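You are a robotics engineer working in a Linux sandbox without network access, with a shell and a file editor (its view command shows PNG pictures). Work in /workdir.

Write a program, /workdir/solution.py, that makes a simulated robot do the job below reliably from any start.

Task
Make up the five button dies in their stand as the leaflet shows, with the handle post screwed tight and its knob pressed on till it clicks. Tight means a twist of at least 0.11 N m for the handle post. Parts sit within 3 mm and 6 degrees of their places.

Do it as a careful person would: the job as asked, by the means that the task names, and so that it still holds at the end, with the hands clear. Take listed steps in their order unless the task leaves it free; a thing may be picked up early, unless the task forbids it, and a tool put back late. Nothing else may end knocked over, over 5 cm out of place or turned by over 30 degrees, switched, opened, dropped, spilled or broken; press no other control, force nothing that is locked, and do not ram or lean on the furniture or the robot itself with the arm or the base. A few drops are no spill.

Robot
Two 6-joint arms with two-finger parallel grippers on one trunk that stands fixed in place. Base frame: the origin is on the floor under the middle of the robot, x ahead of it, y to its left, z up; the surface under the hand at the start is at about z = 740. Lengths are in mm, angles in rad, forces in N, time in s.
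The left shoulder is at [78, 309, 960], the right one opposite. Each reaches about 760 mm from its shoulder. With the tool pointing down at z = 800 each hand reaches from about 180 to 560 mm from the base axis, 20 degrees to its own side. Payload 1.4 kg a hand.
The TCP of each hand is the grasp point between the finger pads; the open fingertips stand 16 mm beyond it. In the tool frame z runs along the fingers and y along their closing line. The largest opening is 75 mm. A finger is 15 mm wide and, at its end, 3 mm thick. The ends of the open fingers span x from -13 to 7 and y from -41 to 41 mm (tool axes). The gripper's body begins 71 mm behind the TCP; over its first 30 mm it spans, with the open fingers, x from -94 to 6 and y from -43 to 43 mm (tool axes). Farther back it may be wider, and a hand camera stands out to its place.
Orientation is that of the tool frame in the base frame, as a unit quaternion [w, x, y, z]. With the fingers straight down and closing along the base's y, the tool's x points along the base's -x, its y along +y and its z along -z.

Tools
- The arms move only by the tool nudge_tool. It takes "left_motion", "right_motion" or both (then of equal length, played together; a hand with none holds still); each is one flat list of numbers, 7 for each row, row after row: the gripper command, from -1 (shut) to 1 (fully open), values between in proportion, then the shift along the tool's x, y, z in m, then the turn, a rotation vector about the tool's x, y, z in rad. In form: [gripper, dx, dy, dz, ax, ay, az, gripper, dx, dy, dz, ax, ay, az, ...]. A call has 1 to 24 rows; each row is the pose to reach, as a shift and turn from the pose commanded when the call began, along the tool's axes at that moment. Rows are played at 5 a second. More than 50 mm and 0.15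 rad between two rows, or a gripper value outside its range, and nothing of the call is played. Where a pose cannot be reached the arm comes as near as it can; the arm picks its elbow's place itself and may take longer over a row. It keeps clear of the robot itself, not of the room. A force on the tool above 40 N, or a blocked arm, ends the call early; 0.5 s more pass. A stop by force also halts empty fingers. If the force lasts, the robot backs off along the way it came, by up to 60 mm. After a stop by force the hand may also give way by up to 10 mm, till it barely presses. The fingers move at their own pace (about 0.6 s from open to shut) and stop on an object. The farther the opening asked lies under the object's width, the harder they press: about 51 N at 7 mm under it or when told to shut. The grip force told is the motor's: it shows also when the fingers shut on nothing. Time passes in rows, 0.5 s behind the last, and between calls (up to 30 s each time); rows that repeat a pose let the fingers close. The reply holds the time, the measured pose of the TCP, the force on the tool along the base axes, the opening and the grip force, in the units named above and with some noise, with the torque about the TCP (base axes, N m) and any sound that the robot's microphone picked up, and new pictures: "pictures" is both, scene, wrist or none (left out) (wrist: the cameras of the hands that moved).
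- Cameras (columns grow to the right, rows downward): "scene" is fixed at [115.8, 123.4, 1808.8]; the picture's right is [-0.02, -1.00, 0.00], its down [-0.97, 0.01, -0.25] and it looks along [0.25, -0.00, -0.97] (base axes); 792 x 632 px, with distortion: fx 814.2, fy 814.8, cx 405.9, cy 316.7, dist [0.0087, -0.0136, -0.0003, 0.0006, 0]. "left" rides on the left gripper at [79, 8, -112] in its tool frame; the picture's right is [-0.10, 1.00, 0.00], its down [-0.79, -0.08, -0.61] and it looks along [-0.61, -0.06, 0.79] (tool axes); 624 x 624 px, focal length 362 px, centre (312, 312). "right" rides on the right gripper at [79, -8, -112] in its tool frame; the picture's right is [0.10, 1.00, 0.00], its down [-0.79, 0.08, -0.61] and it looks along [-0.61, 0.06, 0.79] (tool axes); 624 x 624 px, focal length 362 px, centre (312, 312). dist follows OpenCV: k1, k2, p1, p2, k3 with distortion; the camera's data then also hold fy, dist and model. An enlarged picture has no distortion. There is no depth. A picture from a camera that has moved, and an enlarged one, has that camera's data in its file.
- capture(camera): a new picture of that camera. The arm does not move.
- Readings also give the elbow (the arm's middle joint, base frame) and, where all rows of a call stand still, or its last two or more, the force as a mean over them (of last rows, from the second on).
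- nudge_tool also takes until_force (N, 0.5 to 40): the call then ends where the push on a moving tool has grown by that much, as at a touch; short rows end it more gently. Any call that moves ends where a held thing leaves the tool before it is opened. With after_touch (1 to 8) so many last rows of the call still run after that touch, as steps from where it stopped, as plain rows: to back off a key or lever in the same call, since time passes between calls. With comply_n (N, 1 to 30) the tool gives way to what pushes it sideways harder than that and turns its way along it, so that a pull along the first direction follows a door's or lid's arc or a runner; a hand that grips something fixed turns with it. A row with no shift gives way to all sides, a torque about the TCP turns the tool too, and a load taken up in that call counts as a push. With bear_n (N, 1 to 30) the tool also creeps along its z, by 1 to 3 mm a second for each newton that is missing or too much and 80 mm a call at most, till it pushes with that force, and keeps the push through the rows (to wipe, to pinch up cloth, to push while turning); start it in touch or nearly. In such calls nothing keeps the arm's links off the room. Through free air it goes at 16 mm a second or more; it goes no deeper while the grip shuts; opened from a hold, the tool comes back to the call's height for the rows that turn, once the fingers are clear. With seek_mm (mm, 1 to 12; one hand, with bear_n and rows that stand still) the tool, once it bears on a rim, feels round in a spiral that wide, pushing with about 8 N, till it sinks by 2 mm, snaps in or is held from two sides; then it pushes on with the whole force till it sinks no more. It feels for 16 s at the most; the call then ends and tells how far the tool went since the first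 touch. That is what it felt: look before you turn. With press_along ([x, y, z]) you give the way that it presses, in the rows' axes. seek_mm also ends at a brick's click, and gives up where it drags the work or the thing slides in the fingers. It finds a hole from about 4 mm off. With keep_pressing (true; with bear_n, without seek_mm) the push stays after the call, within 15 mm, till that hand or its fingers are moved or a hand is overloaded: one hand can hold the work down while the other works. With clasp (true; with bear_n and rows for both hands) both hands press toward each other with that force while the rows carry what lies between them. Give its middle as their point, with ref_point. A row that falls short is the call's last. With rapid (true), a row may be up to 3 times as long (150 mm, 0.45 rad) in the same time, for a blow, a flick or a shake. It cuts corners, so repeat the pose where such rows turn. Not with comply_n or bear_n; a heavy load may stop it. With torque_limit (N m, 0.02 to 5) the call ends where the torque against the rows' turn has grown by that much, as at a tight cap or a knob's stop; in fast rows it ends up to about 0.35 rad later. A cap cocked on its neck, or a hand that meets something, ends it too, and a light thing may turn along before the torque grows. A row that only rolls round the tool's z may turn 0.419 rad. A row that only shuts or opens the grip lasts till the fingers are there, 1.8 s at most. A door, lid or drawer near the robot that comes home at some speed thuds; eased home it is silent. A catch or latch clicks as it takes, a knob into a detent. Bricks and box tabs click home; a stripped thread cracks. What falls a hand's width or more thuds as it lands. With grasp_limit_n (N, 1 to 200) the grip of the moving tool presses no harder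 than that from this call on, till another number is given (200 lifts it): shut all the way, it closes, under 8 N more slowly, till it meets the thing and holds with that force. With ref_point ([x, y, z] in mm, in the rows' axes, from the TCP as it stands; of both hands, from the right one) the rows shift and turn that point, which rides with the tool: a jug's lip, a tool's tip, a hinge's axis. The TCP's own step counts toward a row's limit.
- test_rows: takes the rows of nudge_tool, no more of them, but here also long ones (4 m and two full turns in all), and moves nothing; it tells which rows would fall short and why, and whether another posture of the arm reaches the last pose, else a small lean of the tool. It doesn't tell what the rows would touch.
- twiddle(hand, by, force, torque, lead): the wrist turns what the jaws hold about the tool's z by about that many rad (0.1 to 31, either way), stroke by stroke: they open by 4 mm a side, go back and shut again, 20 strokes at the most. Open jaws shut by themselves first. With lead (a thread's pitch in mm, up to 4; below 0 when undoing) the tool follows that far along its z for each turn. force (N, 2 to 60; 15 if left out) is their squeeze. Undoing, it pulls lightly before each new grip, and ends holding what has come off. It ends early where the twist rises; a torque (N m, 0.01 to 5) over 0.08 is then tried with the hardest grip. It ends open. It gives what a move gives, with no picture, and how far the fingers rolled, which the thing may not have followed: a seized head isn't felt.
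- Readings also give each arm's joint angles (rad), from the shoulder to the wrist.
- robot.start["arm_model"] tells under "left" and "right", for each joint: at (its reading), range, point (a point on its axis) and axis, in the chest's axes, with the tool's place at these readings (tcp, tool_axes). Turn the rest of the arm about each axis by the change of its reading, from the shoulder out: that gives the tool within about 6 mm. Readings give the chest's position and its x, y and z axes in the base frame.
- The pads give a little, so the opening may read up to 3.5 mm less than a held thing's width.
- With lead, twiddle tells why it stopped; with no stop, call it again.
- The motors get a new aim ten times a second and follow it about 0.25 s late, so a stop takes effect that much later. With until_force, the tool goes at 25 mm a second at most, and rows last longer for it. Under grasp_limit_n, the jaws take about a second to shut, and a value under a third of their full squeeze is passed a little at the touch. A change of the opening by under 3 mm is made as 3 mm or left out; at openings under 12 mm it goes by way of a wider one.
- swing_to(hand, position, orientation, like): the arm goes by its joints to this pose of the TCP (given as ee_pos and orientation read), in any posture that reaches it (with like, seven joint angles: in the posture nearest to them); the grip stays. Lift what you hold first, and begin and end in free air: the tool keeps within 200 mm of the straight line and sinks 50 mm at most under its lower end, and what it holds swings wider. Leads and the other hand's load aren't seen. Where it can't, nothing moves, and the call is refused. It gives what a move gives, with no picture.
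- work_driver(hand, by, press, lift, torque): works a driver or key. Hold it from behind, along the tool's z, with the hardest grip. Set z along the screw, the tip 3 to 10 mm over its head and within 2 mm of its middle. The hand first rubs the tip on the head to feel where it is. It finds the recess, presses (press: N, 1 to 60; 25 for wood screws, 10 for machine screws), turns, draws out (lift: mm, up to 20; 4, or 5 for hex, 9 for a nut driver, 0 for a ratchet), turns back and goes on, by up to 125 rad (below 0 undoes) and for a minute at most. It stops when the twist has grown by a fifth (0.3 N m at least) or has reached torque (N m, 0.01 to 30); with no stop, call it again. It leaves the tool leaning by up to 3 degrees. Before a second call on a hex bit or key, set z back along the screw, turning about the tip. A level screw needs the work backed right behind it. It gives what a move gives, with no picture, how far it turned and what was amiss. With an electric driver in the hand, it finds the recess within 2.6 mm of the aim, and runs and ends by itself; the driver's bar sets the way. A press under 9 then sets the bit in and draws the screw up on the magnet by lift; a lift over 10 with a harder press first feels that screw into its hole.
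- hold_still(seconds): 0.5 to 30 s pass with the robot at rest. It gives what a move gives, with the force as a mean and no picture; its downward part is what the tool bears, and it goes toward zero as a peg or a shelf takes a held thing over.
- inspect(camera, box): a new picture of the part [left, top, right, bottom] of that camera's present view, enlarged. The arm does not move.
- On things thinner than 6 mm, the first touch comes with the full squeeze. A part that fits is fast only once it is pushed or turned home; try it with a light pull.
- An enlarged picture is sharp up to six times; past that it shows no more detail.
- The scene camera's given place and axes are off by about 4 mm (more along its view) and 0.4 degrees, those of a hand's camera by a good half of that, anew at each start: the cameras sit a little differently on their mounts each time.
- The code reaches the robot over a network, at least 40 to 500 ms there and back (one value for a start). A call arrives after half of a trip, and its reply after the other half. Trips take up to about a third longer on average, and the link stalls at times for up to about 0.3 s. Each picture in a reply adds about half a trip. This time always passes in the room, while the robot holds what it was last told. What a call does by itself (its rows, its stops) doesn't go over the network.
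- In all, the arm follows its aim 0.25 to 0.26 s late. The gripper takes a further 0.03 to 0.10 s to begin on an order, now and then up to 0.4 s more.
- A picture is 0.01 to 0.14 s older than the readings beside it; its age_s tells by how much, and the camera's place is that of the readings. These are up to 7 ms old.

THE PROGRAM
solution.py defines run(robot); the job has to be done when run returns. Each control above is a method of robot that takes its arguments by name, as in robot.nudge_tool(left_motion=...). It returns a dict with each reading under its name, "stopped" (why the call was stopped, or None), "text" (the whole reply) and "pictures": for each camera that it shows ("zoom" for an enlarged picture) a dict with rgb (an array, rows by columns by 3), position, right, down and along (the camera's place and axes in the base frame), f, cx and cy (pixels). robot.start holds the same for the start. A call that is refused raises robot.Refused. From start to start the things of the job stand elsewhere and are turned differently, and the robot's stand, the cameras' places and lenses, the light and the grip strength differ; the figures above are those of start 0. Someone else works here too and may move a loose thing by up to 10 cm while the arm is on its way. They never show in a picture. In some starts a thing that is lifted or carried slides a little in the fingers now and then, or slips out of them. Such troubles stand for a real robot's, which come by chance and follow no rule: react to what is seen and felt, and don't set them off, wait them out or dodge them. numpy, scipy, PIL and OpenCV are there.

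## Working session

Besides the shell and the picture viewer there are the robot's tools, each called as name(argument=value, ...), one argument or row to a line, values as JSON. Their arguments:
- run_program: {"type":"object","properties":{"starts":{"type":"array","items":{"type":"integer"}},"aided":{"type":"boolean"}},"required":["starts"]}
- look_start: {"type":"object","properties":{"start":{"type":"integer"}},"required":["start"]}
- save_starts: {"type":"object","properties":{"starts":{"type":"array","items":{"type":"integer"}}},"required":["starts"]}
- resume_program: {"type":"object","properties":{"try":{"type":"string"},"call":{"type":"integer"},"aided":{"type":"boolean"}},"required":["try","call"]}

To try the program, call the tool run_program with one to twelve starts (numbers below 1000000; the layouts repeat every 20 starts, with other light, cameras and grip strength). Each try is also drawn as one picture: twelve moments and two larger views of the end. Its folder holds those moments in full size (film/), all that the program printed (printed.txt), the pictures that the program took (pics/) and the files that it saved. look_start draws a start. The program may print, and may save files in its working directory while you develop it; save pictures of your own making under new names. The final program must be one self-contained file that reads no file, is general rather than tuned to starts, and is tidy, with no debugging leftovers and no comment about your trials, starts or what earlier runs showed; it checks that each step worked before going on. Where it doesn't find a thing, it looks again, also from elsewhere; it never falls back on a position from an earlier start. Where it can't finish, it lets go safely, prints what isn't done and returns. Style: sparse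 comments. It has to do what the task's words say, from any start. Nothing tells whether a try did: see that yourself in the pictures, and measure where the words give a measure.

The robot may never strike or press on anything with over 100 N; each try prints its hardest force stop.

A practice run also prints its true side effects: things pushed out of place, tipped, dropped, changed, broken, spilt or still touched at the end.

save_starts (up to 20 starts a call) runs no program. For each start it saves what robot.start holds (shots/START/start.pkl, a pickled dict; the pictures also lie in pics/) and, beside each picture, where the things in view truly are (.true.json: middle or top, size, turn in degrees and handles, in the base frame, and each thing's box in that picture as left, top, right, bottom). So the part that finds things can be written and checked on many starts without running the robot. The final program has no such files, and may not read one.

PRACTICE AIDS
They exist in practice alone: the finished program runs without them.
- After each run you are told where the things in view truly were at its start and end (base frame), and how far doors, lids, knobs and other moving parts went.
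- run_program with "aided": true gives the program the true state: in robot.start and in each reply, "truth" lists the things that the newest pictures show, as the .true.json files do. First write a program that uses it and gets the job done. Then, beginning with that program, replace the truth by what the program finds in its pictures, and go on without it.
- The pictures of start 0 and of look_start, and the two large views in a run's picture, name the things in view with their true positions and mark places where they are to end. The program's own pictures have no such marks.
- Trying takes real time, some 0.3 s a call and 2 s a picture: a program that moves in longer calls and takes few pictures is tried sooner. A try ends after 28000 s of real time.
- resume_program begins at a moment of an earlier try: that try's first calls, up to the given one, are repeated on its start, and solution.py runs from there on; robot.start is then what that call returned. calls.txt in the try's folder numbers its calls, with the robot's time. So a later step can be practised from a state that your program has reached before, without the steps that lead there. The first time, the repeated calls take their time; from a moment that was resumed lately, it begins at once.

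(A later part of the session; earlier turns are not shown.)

run_program(
  starts=[42,91,45,62,85,70,47,25,28,34],
)

```text
start 42: the program ran to its end; ended at 1350 s after 564 calls; force stops 0; side effects: none; picture: runs/029_start42/film.png
truly, at the start (base frame, mm): die stand middle [341.0, 228.0, 759.0], turned 166.0 degrees; smallest anvil middle [258.0, 417.0, 758.0], turned -87.0 degrees; smallest brass sleeve middle [255.0, -78.0, 759.0], turned -94.0 degrees; yellow plunger middle [429.0, -238.0, 762.0], turned -94.0 degrees; small anvil middle [346.0, -84.0, 758.0], turned -94.0 degrees; small brass sleeve middle [347.0, 496.0, 759.0], turned -87.0 degrees; green plunger middle [435.0, 574.0, 762.0], turned -87.0 degrees; medium anvil middle [350.0, 422.0, 758.0], turned -87.0 degrees; medium brass sleeve middle [438.0, -90.0, 759.0], turned -94.0 degrees; red plunger middle [343.0, 570.0, 762.0], turned -87.0 degrees; large anvil middle [337.0, -232.0, 758.0], turned -94.0 degrees; large brass sleeve middle [255.0, 491.0, 759.0], turned -87.0 degrees; blue plunger middle [342.0, -158.0, 762.0], turned -94.0 degrees; largest anvil middle [438.0, 500.0, 758.0], turned -87.0 degrees; largest brass sleeve middle [250.0, -152.0, 759.0], turned -94.0 degrees; black plunger middle [442.0, 426.0, 762.0], turned -87.0 degrees
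truly, at the end (base frame, mm): die stand middle [341.0, 228.0, 759.0], turned 166.0 degrees; smallest brass sleeve middle [390.0, 269.0, 793.0], turned -3.0 degrees; yellow plunger middle [390.0, 268.0, 813.0], turned 12.0 degrees; small brass sleeve middle [317.0, 287.0, 793.0], turned -102.0 degrees; green plunger middle [317.0, 287.0, 813.0], turned -103.0 degrees; medium brass sleeve middle [277.0, 224.0, 793.0], turned -123.0 degrees; red plunger middle [277.0, 225.0, 812.0], turned -132.0 degrees; large brass sleeve middle [325.0, 166.0, 793.0], turned 123.0 degrees; blue plunger middle [325.0, 166.0, 813.0], turned -49.0 degrees; largest brass sleeve middle [394.0, 194.0, 793.0], turned -33.0 degrees; black plunger middle [395.0, 193.0, 813.0], turned -117.0 degrees; handle post middle [341.0, 228.0, 814.0], turned -2.0 degrees; handle knob middle [341.0, 228.0, 867.0], turned -34.0 degrees; cream die tray middle [347.0, 496.0, 746.0], turned -87.0 degrees; grey die tray middle [342.0, -158.0, 746.0], turned -94.0 degrees
564 The dies are made up.

start 91: the program ran to its end; ended at 1743 s after 706 calls; force stops 0; side effects: none; picture: runs/029_start91/film.png
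truly, at the start (base frame, mm): die stand middle [400.0, 178.0, 759.0], turned -6.0 degrees; smallest anvil middle [293.0, 398.0, 758.0], turned -89.0 degrees; smallest brass sleeve middle [302.0, -65.0, 759.0], turned -91.0 degrees; yellow plunger middle [485.0, -215.0, 762.0], turned -91.0 degrees; small anvil middle [394.0, -66.0, 758.0], turned -91.0 degrees; small brass sleeve middle [383.0, 473.0, 759.0], turned -89.0 degrees; green plunger middle [474.0, 549.0, 762.0], turned -89.0 degrees; medium anvil middle [385.0, 399.0, 758.0], turned -89.0 degrees; medium brass sleeve middle [486.0, -67.0, 759.0], turned -91.0 degrees; red plunger middle [382.0, 547.0, 762.0], turned -89.0 degrees; large anvil middle [393.0, -214.0, 758.0], turned -91.0 degrees; large brass sleeve middle [292.0, 472.0, 759.0], turned -89.0 degrees; blue plunger middle [394.0, -140.0, 762.0], turned -91.0 degrees; largest anvil middle [475.0, 475.0, 758.0], turned -89.0 degrees; largest brass sleeve middle [302.0, -139.0, 759.0], turned -91.0 degrees; black plunger middle [477.0, 401.0, 762.0], turned -89.0 degrees
truly, at the end (base frame, mm): die stand middle [400.0, 178.0, 759.0], turned -6.0 degrees; smallest brass sleeve middle [357.0, 130.0, 793.0], turned -61.0 degrees; yellow plunger middle [357.0, 130.0, 813.0], turned -45.0 degrees; small brass sleeve middle [431.0, 122.0, 793.0], turned -149.0 degrees; green plunger middle [430.0, 122.0, 813.0], turned -150.0 degrees; medium brass sleeve middle [462.0, 191.0, 793.0], turned -15.0 degrees; red plunger middle [462.0, 191.0, 813.0], turned -149.0 degrees; large brass sleeve middle [406.0, 241.0, 793.0], turned -104.0 degrees; blue plunger middle [406.0, 240.0, 813.0], turned -15.0 degrees; largest brass sleeve middle [341.0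, 204.0, 793.0], turned -45.0 degrees; black plunger middle [341.0, 203.0, 813.0], turned -134.0 degrees; handle post middle [400.0, 178.0, 814.0], turned -16.0 degrees; handle knob middle [400.0, 178.0, 867.0], turned -30.0 degrees; cream die tray middle [384.0, 473.0, 746.0], turned -89.0 degrees; grey die tray middle [394.0, -140.0, 746.0], turned -91.0 degrees
257 the red anvil is not where it was
311 the red anvil is not where it was
706 The dies are made up.

start 45: the program ran to its end; ended at 1397 s after 595 calls; force stops 0; side effects: none; picture: runs/029_start45/film.png
truly, at the start (base frame, mm): die stand middle [339.0, 171.0, 759.0], turned 109.0 degrees; smallest anvil middle [258.0, 437.0, 758.0], turned -93.0 degrees; smallest brass sleeve middle [233.0, -58.0, 759.0], turned -91.0 degrees; yellow plunger middle [415.0, -208.0, 762.0], turned -91.0 degrees; small anvil middle [325.0, -59.0, 758.0], turned -91.0 degrees; small brass sleeve middle [354.0, 506.0, 759.0], turned -93.0 degrees; green plunger middle [450.0, 574.0, 762.0], turned -93.0 degrees; medium anvil middle [350.0, 432.0, 758.0], turned -93.0 degrees; medium brass sleeve middle [417.0, -60.0, 759.0], turned -91.0 degrees; red plunger middle [359.0, 580.0, 762.0], turned -93.0 degrees; large anvil middle [323.0, -207.0, 758.0], turned -91.0 degrees; large brass sleeve middle [262.0, 511.0, 759.0], turned -93.0 degrees; blue plunger middle [324.0, -133.0, 762.0], turned -91.0 degrees; largest anvil middle [446.0, 500.0, 758.0], turned -93.0 degrees; largest brass sleeve middle [232.0, -132.0, 759.0], turned -91.0 degrees; black plunger middle [442.0, 426.0, 762.0], turned -93.0 degrees
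truly, at the end (base frame, mm): die stand middle [339.0, 174.0, 759.0], turned 108.0 degrees; smallest brass sleeve middle [400.0, 154.0, 793.0], turned -35.0 degrees; yellow plunger middle [400.0, 154.0, 812.0], turned -45.0 degrees; small brass sleeve middle [376.0, 225.0, 793.0], turned -123.0 degrees; green plunger middle [376.0, 225.0, 813.0], turned -109.0 degrees; medium brass sleeve middle [301.0, 225.0, 793.0], turned -90.0 degrees; red plunger middle [301.0, 225.0, 813.0], turned 175.0 degrees; large brass sleeve middle [278.0, 154.0, 793.0], turned -154.0 degrees; blue plunger middle [278.0, 154.0, 813.0], turned -31.0 degrees; largest brass sleeve middle [339.0, 109.0, 793.0], turned -136.0 degrees; black plunger middle [339.0, 109.0, 813.0], turned -168.0 degrees; handle post middle [339.0, 174.0, 814.0], turned -92.0 degrees; handle knob middle [339.0, 174.0, 867.0], turned -31.0 degrees; cream die tray middle [354.0, 506.0, 746.0], turned -93.0 degrees; grey die tray middle [324.0, -133.0, 746.0], turned -91.0 degrees
306 the red anvil slipped out of the fingers
595 The dies are made up.

start 62: the program ran to its end; ended at 1900 s after 781 calls; force stops 0; side effects: none; picture: runs/029_start62/film.png
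truly, at the start (base frame, mm): die stand middle [341.0, 228.0, 759.0], turned 166.0 degrees; smallest anvil middle [258.0, 417.0, 758.0], turned -87.0 degrees; smallest brass sleeve middle [255.0, -78.0, 759.0], turned -94.0 degrees; yellow plunger middle [429.0, -238.0, 762.0], turned -94.0 degrees; small anvil middle [346.0, -84.0, 758.0], turned -94.0 degrees; small brass sleeve middle [347.0, 496.0, 759.0], turned -87.0 degrees; green plunger middle [435.0, 574.0, 762.0], turned -87.0 degrees; medium anvil middle [350.0, 422.0, 758.0], turned -87.0 degrees; medium brass sleeve middle [438.0, -90.0, 759.0], turned -94.0 degrees; red plunger middle [343.0, 570.0, 762.0], turned -87.0 degrees; large anvil middle [337.0, -232.0, 758.0], turned -94.0 degrees; large brass sleeve middle [255.0, 491.0, 759.0], turned -87.0 degrees; blue plunger middle [342.0, -158.0, 762.0], turned -94.0 degrees; largest anvil middle [438.0, 500.0, 758.0], turned -87.0 degrees; largest brass sleeve middle [250.0, -152.0, 759.0], turned -94.0 degrees; black plunger middle [442.0, 426.0, 762.0], turned -87.0 degrees
truly, at the end (base frame, mm): die stand middle [341.0, 229.0, 759.0], turned 165.0 degrees; smallest brass sleeve middle [390.0, 270.0, 793.0], turned -3.0 degrees; yellow plunger middle [390.0, 270.0, 813.0], turned 11.0 degrees; small brass sleeve middle [318.0, 288.0, 793.0], turned -103.0 degrees; green plunger middle [318.0, 288.0, 813.0], turned -103.0 degrees; medium brass sleeve middle [277.0, 225.0, 793.0], turned -110.0 degrees; red plunger middle [277.0, 225.0, 813.0], turned -132.0 degrees; large brass sleeve middle [325.0, 167.0, 793.0], turned 122.0 degrees; blue plunger middle [325.0, 167.0, 813.0], turned -50.0 degrees; largest brass sleeve middle [395.0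, 194.0, 793.0], turned -33.0 degrees; black plunger middle [395.0, 195.0, 813.0], turned -117.0 degrees; handle post middle [341.0, 229.0, 814.0], turned -80.0 degrees; handle knob middle [341.0, 229.0, 867.0], turned -33.0 degrees; cream die tray middle [347.0, 496.0, 746.0], turned -87.0 degrees; grey die tray middle [342.0, -158.0, 746.0], turned -94.0 degrees
781 The dies are made up.

start 85: the program ran to its end; ended at 1198 s after 481 calls; force stops 0; side effects: none; picture: runs/029_start85/film.png
truly, at the start (base frame, mm): die stand middle [339.0, 171.0, 759.0], turned 109.0 degrees; smallest anvil middle [258.0, 437.0, 758.0], turned -93.0 degrees; smallest brass sleeve middle [233.0, -58.0, 759.0], turned -91.0 degrees; yellow plunger middle [415.0, -208.0, 762.0], turned -91.0 degrees; small anvil middle [325.0, -59.0, 758.0], turned -91.0 degrees; small brass sleeve middle [354.0, 506.0, 759.0], turned -93.0 degrees; green plunger middle [450.0, 574.0, 762.0], turned -93.0 degrees; medium anvil middle [350.0, 432.0, 758.0], turned -93.0 degrees; medium brass sleeve middle [417.0, -60.0, 759.0], turned -91.0 degrees; red plunger middle [359.0, 580.0, 762.0], turned -93.0 degrees; large anvil middle [323.0, -207.0, 758.0], turned -91.0 degrees; large brass sleeve middle [262.0, 511.0, 759.0], turned -93.0 degrees; blue plunger middle [324.0, -133.0, 762.0], turned -91.0 degrees; largest anvil middle [446.0, 500.0, 758.0], turned -93.0 degrees; largest brass sleeve middle [232.0, -132.0, 759.0], turned -91.0 degrees; black plunger middle [442.0, 426.0, 762.0], turned -93.0 degrees
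truly, at the end (base frame, mm): die stand middle [339.0, 171.0, 759.0], turned 109.0 degrees; smallest brass sleeve middle [399.0, 152.0, 793.0], turned -30.0 degrees; yellow plunger middle [400.0, 152.0, 813.0], turned -15.0 degrees; small brass sleeve middle [375.0, 223.0, 793.0], turned -108.0 degrees; green plunger middle [375.0, 223.0, 813.0], turned -169.0 degrees; medium brass sleeve middle [300.0, 222.0, 793.0], turned -91.0 degrees; red plunger middle [300.0, 221.0, 813.0], turned 177.0 degrees; large brass sleeve middle [278.0, 149.0, 793.0], turned -152.0 degrees; blue plunger middle [278.0, 150.0, 812.0], turned -32.0 degrees; largest brass sleeve middle [339.0, 107.0, 793.0], turned -60.0 degrees; black plunger middle [339.0, 106.0, 813.0], turned -169.0 degrees; handle post middle [339.0, 171.0, 814.0], turned -45.0 degrees; handle knob middle [339.0, 171.0, 867.0], turned -31.0 degrees; cream die tray middle [354.0, 506.0, 746.0], turned -93.0 degrees; grey die tray middle [324.0, -133.0, 746.0], turned -91.0 degrees
481 The dies are made up.

start 70: the program ran to its end; ended at 1424 s after 544 calls; force stops 0; side effects: none; picture: runs/029_start70/film.png
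truly, at the start (base frame, mm): die stand middle [429.0, 112.0, 759.0], turned 80.0 degrees; smallest anvil middle [316.0, 382.0, 758.0], turned -91.0 degrees; smallest brass sleeve middle [290.0, -104.0, 759.0], turned -82.0 degrees; yellow plunger middle [492.0, -225.0, 762.0], turned -82.0 degrees; small anvil middle [381.0, -91.0, 758.0], turned -82.0 degrees; small brass sleeve middle [410.0, 454.0, 759.0], turned -91.0 degrees; green plunger middle [503.0, 525.0, 762.0], turned -91.0 degrees; medium anvil middle [408.0, 380.0, 758.0], turned -91.0 degrees; medium brass sleeve middle [472.0, -79.0, 759.0], turned -82.0 degrees; red plunger middle [411.0, 528.0, 762.0], turned -91.0 degrees; large anvil middle [401.0, -238.0, 758.0], turned -82.0 degrees; large brass sleeve middle [318.0, 456.0, 759.0], turned -91.0 degrees; blue plunger middle [391.0, -165.0, 762.0], turned -82.0 degrees; largest anvil middle [501.0, 451.0, 758.0], turned -91.0 degrees; largest brass sleeve middle [300.0, -177.0, 759.0], turned -82.0 degrees; black plunger middle [500.0, 377.0, 762.0], turned -91.0 degrees
truly, at the end (base frame, mm): die stand middle [429.0, 112.0, 759.0], turned 80.0 degrees; smallest brass sleeve middle [473.0, 66.0, 793.0], turned -36.0 degrees; yellow plunger middle [474.0, 66.0, 813.0], turned -52.0 degrees; small brass sleeve middle [486.0, 139.0, 793.0], turned -106.0 degrees; green plunger middle [485.0, 139.0, 813.0], turned -121.0 degrees; medium brass sleeve middle [420.0, 174.0, 793.0], turned 9.0 degrees; red plunger middle [420.0, 174.0, 812.0], turned -123.0 degrees; large brass sleeve middle [366.0, 123.0, 793.0], turned -151.0 degrees; blue plunger middle [366.0, 123.0, 813.0], turned -22.0 degrees; largest brass sleeve middle [399.0,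 54.0, 793.0], turned -67.0 degrees; black plunger middle [399.0, 54.0, 813.0], turned 179.0 degrees; handle post middle [429.0, 112.0, 814.0], turned 11.0 degrees; handle knob middle [429.0, 112.0, 867.0], turned -21.0 degrees; cream die tray middle [410.0, 454.0, 746.0], turned -91.0 degrees; grey die tray middle [391.0, -165.0, 746.0], turned -82.0 degrees
544 The dies are made up.

start 47: the program ran to its end; ended at 1573 s after 622 calls; force stops 0; side effects: none; picture: runs/029_start47/film.png
truly, at the start (base frame, mm): die stand middle [439.0, 61.0, 759.0], turned -22.0 degrees; smallest anvil middle [298.0, 348.0, 758.0], turned -93.0 degrees; smallest brass sleeve middle [318.0, -141.0, 759.0], turned -90.0 degrees; yellow plunger middle [502.0, -289.0, 762.0], turned -90.0 degrees; small anvil middle [410.0, -141.0, 758.0], turned -90.0 degrees; small brass sleeve middle [394.0, 418.0, 759.0], turned -93.0 degrees; green plunger middle [490.0, 487.0, 762.0], turned -93.0 degrees; medium anvil middle [390.0, 344.0, 758.0], turned -93.0 degrees; medium brass sleeve middle [502.0, -141.0, 759.0], turned -90.0 degrees; red plunger middle [398.0, 491.0, 762.0], turned -93.0 degrees; large anvil middle [410.0, -289.0, 758.0], turned -90.0 degrees; large brass sleeve middle [302.0, 422.0, 759.0], turned -93.0 degrees; blue plunger middle [410.0, -215.0, 762.0], turned -90.0 degrees; largest anvil middle [486.0, 413.0, 758.0], turned -93.0 degrees; largest brass sleeve middle [318.0, -215.0, 759.0], turned -90.0 degrees; black plunger middle [482.0, 339.0, 762.0], turned -93.0 degrees
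truly, at the end (base frame, mm): die stand middle [439.0, 61.0, 759.0], turned -22.0 degrees; smallest brass sleeve middle [384.0, 26.0, 793.0], turned -29.0 degrees; yellow plunger middle [384.0, 26.0, 813.0], turned -75.0 degrees; small brass sleeve middle [454.0, -2.0, 793.0], turned -93.0 degrees; green plunger middle [453.0, -2.0, 813.0], turned -168.0 degrees; medium brass sleeve middle [502.0, 56.0, 793.0], turned 3.0 degrees; red plunger middle [502.0, 56.0, 813.0], turned -153.0 degrees; large brass sleeve middle [462.0, 120.0, 793.0], turned -179.0 degrees; blue plunger middle [463.0, 120.0, 813.0], turned -15.0 degrees; largest brass sleeve middle [389.0, 101.0, 793.0], turned -91.0 degrees; black plunger middle [389.0, 101.0, 813.0], turned -138.0 degrees; handle post middle [439.0, 61.0, 814.0], turned 60.0 degrees; handle knob middle [439.0, 61.0, 867.0], turned -92.0 degrees; cream die tray middle [394.0, 418.0, 746.0], turned -93.0 degrees; grey die tray middle [410.0, -215.0, 746.0], turned -90.0 degrees
318 the blue sleeve slipped out of the fingers
380 the red sleeve slipped out of the fingers
622 The dies are made up.

start 25: the program ran to its end; ended at 1805 s after 712 calls; force stops 0; side effects: none; picture: runs/029_start25/film.png
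truly, at the start (base frame, mm): die stand middle [339.0, 171.0, 759.0], turned 109.0 degrees; smallest anvil middle [258.0, 437.0, 758.0], turned -93.0 degrees; smallest brass sleeve middle [233.0, -58.0, 759.0], turned -91.0 degrees; yellow plunger middle [415.0, -208.0, 762.0], turned -91.0 degrees; small anvil middle [325.0, -59.0, 758.0], turned -91.0 degrees; small brass sleeve middle [354.0, 506.0, 759.0], turned -93.0 degrees; green plunger middle [450.0, 574.0, 762.0], turned -93.0 degrees; medium anvil middle [350.0, 432.0, 758.0], turned -93.0 degrees; medium brass sleeve middle [417.0, -60.0, 759.0], turned -91.0 degrees; red plunger middle [359.0, 580.0, 762.0], turned -93.0 degrees; large anvil middle [323.0, -207.0, 758.0], turned -91.0 degrees; large brass sleeve middle [262.0, 511.0, 759.0], turned -93.0 degrees; blue plunger middle [324.0, -133.0, 762.0], turned -91.0 degrees; largest anvil middle [446.0, 500.0, 758.0], turned -93.0 degrees; largest brass sleeve middle [232.0, -132.0, 759.0], turned -91.0 degrees; black plunger middle [442.0, 426.0, 762.0], turned -93.0 degrees
truly, at the end (base frame, mm): die stand middle [343.0, 179.0, 759.0], turned 111.0 degrees; smallest brass sleeve middle [404.0, 161.0, 793.0], turned -30.0 degrees; yellow plunger middle [404.0, 161.0, 813.0], turned -14.0 degrees; small brass sleeve middle [379.0, 232.0, 793.0], turned -107.0 degrees; green plunger middle [379.0, 232.0, 813.0], turned -169.0 degrees; medium brass sleeve middle [303.0, 229.0, 793.0], turned -91.0 degrees; red plunger middle [303.0, 229.0, 813.0], turned 176.0 degrees; large brass sleeve middle [283.0, 156.0, 793.0], turned -150.0 degrees; blue plunger middle [283.0, 156.0, 813.0], turned -31.0 degrees; largest brass sleeve middle [346.0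, 115.0, 793.0], turned -60.0 degrees; black plunger middle [346.0, 115.0, 813.0], turned -168.0 degrees; handle post middle [343.0, 179.0, 814.0], turned -60.0 degrees; handle knob middle [343.0, 179.0, 867.0], turned -30.0 degrees; cream die tray middle [354.0, 506.0, 746.0], turned -93.0 degrees; grey die tray middle [324.0, -133.0, 746.0], turned -91.0 degrees
255 the post did not get over its place
712 The dies are made up.

start 28: the program ran to its end; ended at 1835 s after 633 calls; force stops 0; side effects: none; picture: runs/029_start28/film.png
truly, at the start (base frame, mm): die stand middle [348.0, 165.0, 759.0], turned -15.0 degrees; smallest anvil middle [296.0, 424.0, 758.0], turned -89.0 degrees; smallest brass sleeve middle [303.0, -83.0, 759.0], turned -84.0 degrees; yellow plunger middle [502.0, -211.0, 762.0], turned -84.0 degrees; small anvil middle [395.0, -73.0, 758.0], turned -84.0 degrees; small brass sleeve middle [387.0, 499.0, 759.0], turned -89.0 degrees; green plunger middle [478.0, 574.0, 762.0], turned -89.0 degrees; medium anvil middle [388.0, 425.0, 758.0], turned -89.0 degrees; medium brass sleeve middle [486.0, -64.0, 759.0], turned -84.0 degrees; red plunger middle [386.0, 573.0, 762.0], turned -89.0 degrees; large anvil middle [410.0, -220.0, 758.0], turned -84.0 degrees; large brass sleeve middle [295.0, 498.0, 759.0], turned -89.0 degrees; blue plunger middle [402.0, -147.0, 762.0], turned -84.0 degrees; largest anvil middle [479.0, 500.0, 758.0], turned -89.0 degrees; largest brass sleeve middle [311.0, -156.0, 759.0], turned -84.0 degrees; black plunger middle [480.0, 426.0, 762.0], turned -89.0 degrees
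truly, at the end (base frame, mm): die stand middle [347.0, 165.0, 759.0], turned -15.0 degrees; smallest brass sleeve middle [297.0, 125.0, 793.0], turned -53.0 degrees; yellow plunger middle [298.0, 125.0, 813.0], turned -39.0 degrees; small brass sleeve middle [370.0, 105.0, 793.0], turned -164.0 degrees; green plunger middle [369.0, 105.0, 813.0], turned -165.0 degrees; medium brass sleeve middle [411.0, 168.0, 793.0], turned -7.0 degrees; red plunger middle [410.0, 168.0, 813.0], turned -149.0 degrees; large brass sleeve middle [363.0, 226.0, 793.0], turned -104.0 degrees; blue plunger middle [363.0, 226.0, 813.0], turned -8.0 degrees; largest brass sleeve middle [293.0, 200.0, 793.0], turned -69.0 degrees; black plunger middle [293.0, 199.0, 813.0], turned -134.0 degrees; handle post middle [347.0, 165.0, 814.0], turned -31.0 degrees; handle knob middle [347.0, 165.0, 867.0], turned 2.0 degrees; cream die tray middle [387.0, 499.0, 746.0], turned -89.0 degrees; grey die tray middle [402.0, -147.0, 746.0], turned -84.0 degrees
231 the blue anvil slipped out of the fingers
633 The dies are made up.

start 34: the program ran to its end; ended at 1450 s after 577 calls; force stops 0; side effects: none; picture: runs/029_start34/film.png
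truly, at the start (base frame, mm): die stand middle [474.0, 79.0, 759.0], turned -131.0 degrees; smallest anvil middle [401.0, 289.0, 758.0], turned -89.0 degrees; smallest brass sleeve middle [389.0, -130.0, 759.0], turned -90.0 degrees; yellow plunger middle [574.0, -276.0, 762.0], turned -90.0 degrees; small anvil middle [481.0, -129.0, 758.0], turned -90.0 degrees; small brass sleeve middle [492.0, 365.0, 759.0], turned -89.0 degrees; green plunger middle [582.0, 441.0, 762.0], turned -89.0 degrees; medium anvil middle [493.0, 291.0, 758.0], turned -89.0 degrees; medium brass sleeve middle [573.0, -128.0, 759.0], turned -90.0 degrees; red plunger middle [490.0, 439.0, 762.0], turned -89.0 degrees; large anvil middle [482.0, -277.0, 758.0], turned -90.0 degrees; large brass sleeve middle [400.0, 363.0, 759.0], turned -89.0 degrees; blue plunger middle [482.0, -203.0, 762.0], turned -90.0 degrees; largest anvil middle [584.0, 367.0, 758.0], turned -89.0 degrees; largest brass sleeve middle [390.0, -204.0, 759.0], turned -90.0 degrees; black plunger middle [585.0, 293.0, 762.0], turned -89.0 degrees
truly, at the end (base frame, mm): die stand middle [474.0, 79.0, 759.0], turned -131.0 degrees; smallest brass sleeve middle [459.0, 141.0, 793.0], turned -45.0 degrees; yellow plunger middle [459.0, 140.0, 813.0], turned 1.0 degrees; small brass sleeve middle [411.0, 84.0, 793.0], turned -179.0 degrees; green plunger middle [411.0, 84.0, 813.0], turned -134.0 degrees; medium brass sleeve middle [450.0, 20.0, 793.0], turned -44.0 degrees; red plunger middle [449.0, 20.0, 812.0], turned -116.0 degrees; large brass sleeve middle [522.0, 36.0, 793.0], turned -134.0 degrees; blue plunger middle [522.0, 36.0, 813.0], turned -56.0 degrees; largest brass sleeve middle [528.0,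 111.0, 793.0], turned 1.0 degrees; black plunger middle [528.0, 112.0, 813.0], turned -74.0 degrees; handle post middle [474.0, 79.0, 814.0], turned -30.0 degrees; handle knob middle [474.0, 79.0, 867.0], turned -30.0 degrees; cream die tray middle [492.0, 365.0, 746.0], turned -89.0 degrees; grey die tray middle [482.0, -203.0, 746.0], turned -90.0 degrees
384 the black plunger slipped out of the fingers
577 The dies are made up.
```

```bash
cd /workdir; for s in 42 91 45 62 85 70 47 25 28 34; do f=runs/029_start$s/notes.txt; echo "== $s: $(grep -m1 '=====' $f | cut -c1-40) $(grep -c blocked $f) blocked; $(grep -E 'twist' $f | tail -1 | cut -c1-50) $(grep END $f)"; grep -E "look scene|lost|REVIEW|rename|REFUSED" $f | cut -c1-100 | head -12; done; echo; awk '$1>=222 && $1<=300' runs/029_start25/notes.txt | grep -vE "   text" | cut -c1-170 | head -70
```

```text
== 42:  116 ===== post sim 322 real 245 cpu 38 2 blocked;  230 twist [0.05 0.11 0.35] -4.16  564 END sim 1350 real 1274 cpu 120 rss 411
   0 look scene stand:75 tray:86
  18 look scene leaflet:43
  30 look scene tray:68 s2:77
== 91:   68 ===== post sim 203 real 185 cpu 40 0 blocked;  186 twist [0.06 0.04 0.36] -4.39  706 END sim 1743 real 1608 cpu 172 rss 479
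   0 look scene tray:73
   0 look scene leaflet:90/0.3
  20 rename black anvil yellow anvil [0.5  0.48 0.32 0.35 0.54]
  20 rename yellow anvil black anvil [0. 0. 0. 0. 0.]
  43 lost red anvil
  43 lost yellow anvil
  65 rename black anvil red anvil [0.45 0.41 0.41 0.29 0.25]
  65 rename red anvil black anvil [0.71 0.37 0.3  0.26 0.24]
 257 lost red anvil
 311 lost red anvil
== 45:  111 ===== post sim 304 real 248 cpu 42 1 blocked;  245 twist [ 0.38 -0.53  0.47] -2.30  595 END sim 1396 real 1424 cpu 147 rss 399
   0 look scene stand:66 leaflet:39 tray:84
   7 look scene tray:68
 354 lost yellow anvil
== 62:  278 ===== post sim 759 real 548 cpu 79 3 blocked;  428 twist [ 0.32 -0.31  0.49] -3.14  781 END sim 1900 real 1855 cpu 209 rss 462
   0 look scene stand:70 leaflet:26 tray:86
 568 lost tray
== 85:   23 ===== post sim 74 real 69 cpu 14 1 blocked;  141 twist [0.05 0.03 0.39] -5.65  481 END sim 1198 real 1186 cpu 101 rss 434
   0 look scene stand:70 leaflet:30 tray:89 tray:64
== 70:   33 ===== post sim 114 real 99 cpu 19 4 blocked;  153 twist [0.22 0.15 0.42] -6.01  544 END sim 1424 real 1420 cpu 122 rss 437
   0 look scene leaflet:50 tray:92/0.6 tray:77
  10 look scene stand:76
== 47:   33 ===== post sim 104 real 90 cpu 17 4 blocked;  160 twist [-0.08 -0.26  0.29] -3.40  622 END sim 1573 real 1559 cpu 142 rss 432
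   0 look scene leaflet:43 tray:83 tray:74
  10 look scene stand:76
== 25:  189 ===== post sim 550 real 432 cpu 89 1 blocked;  364 twist [-0.08  0.09  0.31] -4.87  712 END sim 1805 real 1780 cpu 198 rss 539
   0 look scene tray:91
   0 look scene stand:73
  18 look scene leaflet:41/0.6
 218 lost stand
 267 lost post
== 28:   68 ===== post sim 240 real 214 cpu 45 2 blocked;  190 twist [0.13 0.2  0.45] -5.04  633 END sim 1835 real 1834 cpu 172 rss 452
   0 look scene leaflet:57 tray:72
   6 look scene tray:77
 225 lost tray
 274 lost red anvil
 274 lost yellow anvil
 284 lost red anvil
 579 lost knob
== 34:   21 ===== post sim 70 real 78 cpu 17 10 blocked;  133 twist [0.1  0.05 0.38] -5.28  577 END sim 1450 real 1556 cpu 149 rss 432
   0 look scene leaflet:32 tray:88 tray:79
   0 look scene stand:77/0.6

 223 look left stand:83 post:27 a1:59/0.3 a3:61 s2:94/0.3 p1:84 [-0.5 -0.6  1.3] [-0.2 -0.1  0. ]
 223 above seen [ -7.89 -11.64  27.99] 2.72
 225 went left 10 lag [ 7.74 11.42 -5.32] off [ -7.62 -11.09   2.26]
 226 look left stand:83 post:29 a1:53/0.3 a3:61 s2:92/0.3 p1:84 [-0.2  0.2 -0.8] [ 0.2  0.1 -0. ]
 226 in hand [ 1.47 -0.37 14.35] [-0.01 -0.01 -1.  ]
 228 look left stand:84 post:28 a1:52/0.3 a3:68 s2:90/0.3 p1:84 [-0.2 -1.   1.1] [-0.3  0.  -0. ]
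 228 above seen [ -8.7  -11.13  28.08] 2.99
 230 went left 9 lag [ 7.52 11.08 -5.1 ] off [ -7.38 -10.74   2.1 ]
 231 look left stand:83 post:29 a1:58/0.3 a3:64 s2:93/0.3 p1:83 [-0.4 -0.2 -0.7] [0.1 0.  0.1]
 231 in hand [ 1.56 -0.39 14.33] [-0.02 -0.01 -1.  ]
 233 look left stand:84 post:30 a1:57/0.3 a3:64 s2:93/0.3 p1:83 [-0.3 -0.9  1.1] [-0.3  0.1 -0. ]
 233 above seen [ -8.49 -11.05  28.19] 3.19
 235 went left 9 lag [ 6.99 10.58 -5.28] off [ -6.9  -10.33   2.4 ]
 236 look left stand:80 post:29 a1:52/0.3 a3:63 s2:94/0.3 p1:83 [-0.6 -1.  -1.3] [0.1 0.1 0.1]
 236 in hand [ 1.65 -0.4  14.31] [-0.02 -0.01 -1.  ]
 238 look left stand:81 post:29 a1:55/0.3 a3:69 s2:91/0.3 p1:83 [-0.3 -0.7  1.1] [-0.2 -0.1 -0. ]
 238 above seen [ -8.01 -10.95  27.91] 3.05
 240 went left 10 lag [ 3.33 11.93 -4.84] off [ -2.48 -10.4    1.51]
 241 look left stand:72 tray:65/0.2 post:28 a3:56 s2:77 [-0.5 -2.5 -0.9] [-0.1  0.2  0.1]
 241 in hand [ 1.72 -0.43 14.32] [-0.02 -0.01 -1.  ]
 243 look left stand:71 tray:66/0.3 post:27 a3:54 s2:82 [-0.4 -0.8  1.1] [-0.3  0.   0.1]
 243 above seen [ -1.8  -13.11  27.61] 3.37
 245 went left 10 lag [-14.86 -17.38  -4.24] off [15.6  18.97  1.72]
 246 look left stand:69 post:32 s2:65 [-0.1 -0.3 -0.9] [0.4 0.1 0.3]
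 246 in hand [ 1.77 -0.44 14.34] [-0.02 -0.01 -1.  ]
 248 went left 7 lag [-2.98 -8.54 -2.6 ] off [3.37 9.4  0.14]
 249 look left stand:74 post:30 s2:77 [0.7 1.7 0.1] [ 0.4 -0.1  0.2]
 249 in hand [ 1.79 -0.44 14.35] [-0.02 -0.01 -1.  ]
 251 went left 7 lag [ -2.25 -11.14  -2.72] off [ 2.37 11.39  0.34]
 252 look left stand:76 post:30 s2:79 [-0.2  0.2  0. ] [-0.   0.1  0. ]
 252 in hand [ 1.81 -0.44 14.36] [-0.02 -0.01 -1.  ]
 254 went left 6 lag [ -2.23 -11.15  -3.01] off [ 2.35 11.34  0.62]
 255 look left stand:77 post:31 s2:80 [ 0.1  0.1 -0.1] [ 0.1 -0.1  0. ]
 255 in hand [ 1.83 -0.43 14.38] [-0.02 -0.01 -1.  ]
 255 PRINT the post did not get over its place
 257 went left 15 lag [ -2.14  -3.63 -13.6 ] off [ 2.69  4.62 10.97]
 258 look left stand:75/0.4 tray:94/0.2 post:26 a0:54/0.3 a2:70 p0:80 [-0.7 -1.9  2.3] [-0.1  0.  -0.4]
 258 in hand [ 1.88 -0.42 14.37] [-0.03 -0.01 -1.  ]
 261 lower 0.10 [ 0.7 -0.1  3.6] [ 0.3  0.1 -2.9]
 262 set down [-5.32  3.01 44.72] 0.72 [2.4 0.3 2.1]
 264 route post left 1.10 0.00 None [1.12  inf]
 266 went left 8 lag [-5.03  0.32 -0.35] off [ 5.04 -0.06 -2.46]
 267 lost post
 267 look left stand:81/0.5 tray:93/0.2 a0:67 a2:70 p0:79 +post:78 [-0.6 -0.8  0.6] [-0.  -0.1 -0.1]
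 269 went left 7 lag [-0.66  1.14 -2.35] off [ 0.78 -0.8  -0.41]
 270 look left stand:81/0.6 tray:92/0.2 post:82 a0:68 a2:68 s3:93/0.1 p0:79 [ 0.3 -0.5  0.2] [-0.1 -0.  -0.2]
 271 at grasp off [-0.12  0.55 -0.67] lag [-0.7   1.46 -1.9 ] 0.00
 272 gap 24.20 26.00
 273 look left stand:83/0.3 post:83 a2:66/0.5 p0:76 [ 0.2 -1.  -0.8] [ 0.  -0.1 -0. ]
 273 in hand [ 1.05 -0.05 14.18] [-0. -0. -1.]
 275 went left 20 lag [-0.28  0.22 -0.84] off [ 0.34  0.92 -1.88]
 276 look left stand:79 post:77 a3:57 s0:95/0.1 s4:92/0.4 [-1.3 -0.5 -0.5] [-0.   0.   0.2]
 276 in hand [ 1.05 -0.03 14.13] [-0. -0. -1.]
 278 look left stand:82 post:81 a3:51/0.2 s4:92/0.1 [-0.2 -0.1  0.2] [-0. -0.  0.]
 278 above seen [ 0.1  -0.02  2.21] 0.14
 279 pushed [ 0.06 -0.85 -6.77] [-1.4  0.6  0.4]
 282 look left stand:86 post:84 s2:96/0.1 [-4.   3.9 -0.3] [ 0.1 -0.2  0. ]
 282 stroke 3.60 1.38 -2.22 False [-0.02 -0.08  4.39] 0.37 [0.17 0.44 0.03]
 286 look left stand:85 post:81 [-3.3  1.7  1.9] [-0.2 -0.   0.2]
 288 look left stand:84 post:79 [0.5 1.  0.2] [-0.  -0.1  0.2]
 289 gap 24.50 26.00
 290 look left stand:85 post:78 [-0.6 -0.6  0.1] [-0.1  0.1 -0.1]
 290 in hand [-0.05 -0.13 13.21] [-0.    0.01 -1.  ]
 293 look left stand:86 post:83 [-1.8  2.   0.1] [ 0.1 -0.2  0.1]
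 293 stroke 7.20 1.38 -2.22 False [-0.05  0.01  3.86] 0.38 [-0.06  0.15  0.03]
 297 look left stand:85 post:76 [-1.4  0.8  1.1] [-0.2  0.   0.1]
 298 gap 24.60 26.00
 299 look left stand:84 post:75 [0.1 0.1 0.1] [ 0.  -0.1  0. ]
 299 in hand [-1.57 -0.03 13.43] [ 0.  0. -1.]
```

```bash
cd /workdir && for s in 62 25; do echo == $s; awk '/=====/{exit} {print}' runs/029_start$s/notes.txt | grep -E "look|lost|PRINT" | awk 'NR<=14 || /\+/' | cut -c1-150; done; echo == 91; awk '$1>=250 && $1<=330' runs/029_start91/notes.txt | grep -vE "   text|went|look hunt" | cut -c1-150 | head -50
```

```text
== 62
   0 look scene stand:70 leaflet:26 tray:86
   0 look fingers fingers:90 [0.7 2.3 0.2] [-0.1  0.1 -0.1]
   0 look fingers fingers:92 [-3.1  0.1  0.1] [-0.1 -0.1  0. ]
  21 look left stand:85 +s2:88 +a2:65 +p0:71 [ 4.6 -2.5  1.8] [ 4.5  3.3 -1.5]
  24 look left stand:87/0.1 tray:89 a2:70 p0:76/0.5 +s3:81 +s1:79 +p3:78 +p2:81 +a0:71 +a4:62 [ -4.2 -15.9   2.6] [-2.6  1.8 -0.1]
  27 look left tray:91/0.5 a0:68 a2:62/0.5 s3:68 p0:72 p2:70 p3:81 [-2.4  0.8  1.6] [-0.5  0.1 -0.1]
  31 look left stand:87/0.3 tray:91 a0:70 a2:72 a4:50 s1:81 s3:70 p2:86 p3:77 [ 0.1 -2.  -0. ] [-0.3  0.3 -0.1]
  34 look left tray:91 a0:74 a2:70 a4:58/0.5 s1:77 s3:73 p0:78 p2:78 [ 0.8 -0.9  0.1] [-0.4  0.2  0.2]
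  37 look left stand:90/0.1 tray:92/0.5 a0:62 a2:67 s3:74 p0:67 p2:76 p3:82 [-0.6  0.4  0.3] [ 0.4  0.1 -0.1]
  40 look left tray:92/0.5 a0:75 s3:78 p0:73 p2:71 p3:75 [-1.2  0.1 -0.9] [-0.2  0.1  0.1]
  44 look left stand:83 +a3:69 +s4:88/0.5 [2.1 0.7 0.1] [-0.  -0.4  0.2]
  47 look left stand:84/0.4 a3:68 s4:95/0.2 +p1:82 +a1:62/0.6 [ 1.2  1.7 -0.7] [0.2 0.  0.2]
  50 look left s2:88 [-0.9  0.5 -1.2] [ 0.3  0.2 -0.2]
  53 look left stand:83 tray:78/0.2 a2:67 a3:64 a4:60 p0:75 [ 1.8 -1.4 -0.1] [ 0.1 -0.2 -0.1]
  85 look right stand:65/0.3 a3:47 s2:78 s4:76 p1:73 +s0:71 [-12.   -2.1  -0.5] [ 2.3 -2.3  0.1]
  94 look right stand:96/0.0 a1:57/0.4 a3:56 s0:76 s4:86/0.3 p1:77 +knob:87 [ 2.6 -3.   0.9] [ 0.2 -0.6  0.1]
  97 look right a1:56 a3:58 s0:71/0.4 s2:85/0.3 s4:83/0.6 p1:70 +p4:72 +post:70 [ 0.5 -1.5 -1.9] [ 0.1 -0.2 -0.1]
== 25
   0 look scene tray:91
   0 look scene stand:73
   0 look fingers fingers:95 [2.  1.7 0.9] [ 0.   0.  -0.1]
   0 look fingers fingers:88 [ 0.7 -0.3  1. ] [-0.1  0.1  0. ]
  18 look scene leaflet:41/0.6
  23 look left stand:84 +p4:88 +p1:87 +a3:65 [ 6.3 -5.2  1.2] [ 1.1 -0.2  0.9]
  27 look left tray:96/0.5 +s3:48 +p2:75 +p0:72 +a0:71 +p3:77 +a2:67/0.4 [-0.9 -2.7  3. ] [-1.6  0.5 -0.4]
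  30 look left tray:89 a0:72/0.3 a2:70 s3:79 p0:82 p2:79 p3:72 +s1:82 +a4:59 [-0.3 -2.8  0.2] [-0.1  0.3  0. ]
  34 look left tray:93 a0:74 a2:73 a4:63 s1:82 s3:79 p0:84/0.2 p2:82 p3:77 [ 0.  -0.5  0.3] [-0.1 -0.  -0. ]
  37 look left tray:92/0.5 a0:76 a2:78 s1:79 s3:79 p0:81 p2:77 [ 0.2 -0.1 -0.4] [-0.1  0.1  0.1]
  40 look left tray:93/0.4 a0:68 a2:73 s3:83 p0:65 p2:74 p3:76 [ 0.5 -0.4  0.5] [ 0.1  0.1 -0. ]
  43 look left tray:94/0.5 a0:71 s3:87/0.5 p0:77 p2:74 p3:77 [-0.5  0.3 -0.1] [-0.2  0.1  0.1]
  47 look left stand:84 a3:70 p1:89/0.3 +s4:88/0.5 [-0.2 -0.1 -0.9] [-0.  -0.3 -0.1]
  50 look left stand:83/0.6 a3:64 s4:96/0.1 p1:84 p4:85/0.2 +a1:64 [ 0.4 -0.5 -0.7] [ 0.3 -0.4  0.3]
  53 look left stand:96/0.0 +s2:83 [-0.7  0.8 -0.5] [ 0.2  0.1 -0. ]
  88 look right stand:68/0.3 a1:60 a3:43 s2:82 s4:77 p1:79 +s0:64 [  0.9 -13.5  -0. ] [-0.2  1.4 -1.3]
  91 look right stand:68 a3:59 s2:80 p1:80/0.4 p4:71 +post:63 [ 2.2  4.1 -0.1] [ 0.5 -0.4 -0.1]
  97 look right stand:75/0.1 post:79/0.3 a1:52 a3:63/0.4 s0:80 s4:82 p1:80 p4:82/0.3 +knob:89 [ 3.6 -1.5  0.2] [ 0.7 -0.7 -0.5]
 182 look right post:78/0.5 +a1:55 +a3:67 +s0:83 +s4:88 p1:64/0.3 +p4:76 +knob:88 +tray:54 +s4:86 +s0:81 +p4:78 +knob:82 +a3:66 +a1:55 [-1.5  0.8  1.9
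 185 look right stand:85/0.1 tray:88/0.5 a1:69 a3:70/0.2 s0:82 s4:85 p4:75 knob:90/0.4 +s2:81 +p1:80 +post:72 [-2.2 -0.1  2.7] [ 0.1 -0.  -0.1]
== 91
 250 look left stand:80/0.6 post:81 a0:82 a1:81 [ 0.4 -0.6 -0.4] [-0.  -0.1 -0. ]
 250 seated? blue anvil [-0.25  0.27 -0.53] 0.38 0.81
 250 ===== red anvil sim 622 real 577 cpu 71
 250 route red anvil right 5.30 30.00 [275.  70. 740.] [ inf  inf 5.27 5.27 5.26 5.36 5.46]
 257 lost red anvil
 257 look right  [0. 0. 0.] [0. 0. 0.]
 257 PRINT the red anvil is not where it was
 260 look right  [0. 0. 0.] [0. 0. 0.]
 263 look right tray:83/0.1 p4:76 [-0.3  0.2 -0.2] [-0.1  0.1 -0. ]
 266 look right tray:84/0.4 a3:24/0.1 s2:83 p1:73/0.4 p4:70 [-0.2 -0.7 -0.2] [ 0.2 -0.   0. ]
 269 look right tray:88/0.2 p4:72 [0.3 0.1 0.3] [ 0.  -0.1 -0. ]
 272 look right tray:85/0.5 a3:67 s2:83 p1:78 p4:69 [ 0.4 -0.1  0.3] [ 0.1 -0.2  0. ]
 275 look right stand:82/0.1 tray:76/0.6 a3:64 s0:75 s4:86 p1:77 p4:73 knob:88 [0.6 0.  0.3] [0.1 0.  0.1]
 278 look right stand:68/0.4 tray:85/0.5 tray:9/0.2 post:79/0.2 a3:60 s2:78 p1:76/0.5 p4:77 [-0.9  0.6  0.3] [-0.2 -0.1 -0.1]
 281 look right stand:63/0.4 tray:81/0.4 tray:1/0.1 a3:80/0.2 s2:78 [-0.  -0.5 -0.2] [-0.1  0.1  0. ]
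 284 look right stand:66/0.3 tray:70 post:71/0.2 a0:48/0.3 a3:65 s0:80 s2:79 s4:84 p1:81 knob:89 [0.3 0.  0.8] [ 0.1  0.1 -0.1]
 287 look right p4:70 knob:93 [ 0.8 -1.6 -0.4] [-0.4 -0.5  0.3]
 291 look right stand:69/0.4 tray:83/0.4 a0:62 a3:47 s2:81 s4:71 p1:74 p4:79 [ 1.1  1.6 -0.4] [-0.1 -0.   0.1]
 294 look right tray:74/0.1 a3:76/0.2 s0:83 p1:78 knob:88 [0.5 0.4 1.1] [ 0.2 -0.2 -0.2]
 297 look right stand:83/0.1 tray:82/0.5 a3:55 s0:71 s4:79 p1:79 p4:76 knob:89/0.4 [-0.   0.3  0. ] [-0.2  0.   0.1]
 304 look left stand:84/0.3 tray:90/0.3 s2:81 p4:85/0.5 +a2:43 [-1.1  0.7 -0.8] [ 0.1 -0.2 -0. ]
 304 route red anvil right 5.60 30.00 [275.  70. 740.] [ inf  inf 5.63 5.64 5.63 5.73 5.83]
 311 lost red anvil
 311 look right  [0. 0. 0.] [0. 0. 0.]
 311 PRINT the red anvil is not where it was
 314 look right  [0. 0. 0.] [0. 0. 0.]
 317 look right tray:84/0.1 p4:75 [-0.3 -0.1 -0.3] [ 0.1  0.2 -0.2]
 320 look right tray:84/0.4 a3:21/0.1 s2:83 p1:76/0.3 p4:67 [-0.2 -0.4  0.2] [0.2 0.  0. ]
 323 look right tray:88/0.2 p4:62 knob:92/0.2 [ 0.1  0.4 -0.4] [-0. -0.  0.]
 326 look right tray:81/0.5 a3:65 s2:83 p1:78 p4:69 [-0.   0.2  0.3] [ 0.1 -0.2  0. ]
 329 look right stand:83/0.1 tray:76/0.5 a3:64 s0:75 s4:84 p1:78 p4:76 knob:86 [ 0.4 -0.2  0.2] [-0.   0.1  0.2]
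```

```bash
cd /workdir && ls && wc -l src/*.py && ls runs | tail -15
```

```text
__pycache__
build.py
cal1.py
cal2.pkl
cal2.py
cal3.pkl
cal3.py
cal4.py
cal5.py
cpl.py
d1.py
d2.py
d3.py
d4.py
e1.py
e2.py
e3.py
ed.py
kin.py
lg.py
lk.py
m1.py
m2.py
m3.pkl
m3.py
m4.py
m5.py
m6.py
m7.py
mk1.py
mont.py
near.py
p3.py
p4.py
p5.py
p6.py
pics
replay.py
runs
shots
solution.py
src
start0
t1.py
t2.py
t3.py
t4.py
t5.py
t6.py
t7.py
t8.py
t9.py
v
x1.py
x2.py
x3.py
x4.py
x5.py
x6.py
x7.py
   253 src/a_core.py
   162 src/b_shapes.py
   248 src/c_things.py
   351 src/d_world.py
   194 src/e_arm.py
   221 src/f_plan.py
   532 src/g_job.py
    76 src/z_debug.py
  2037 total
025_start48
025_start54
025_start56
025_start57
025_start59
029_start25
029_start28
029_start34
029_start42
029_start45
029_start47
029_start62
029_start70
029_start85
029_start91
```

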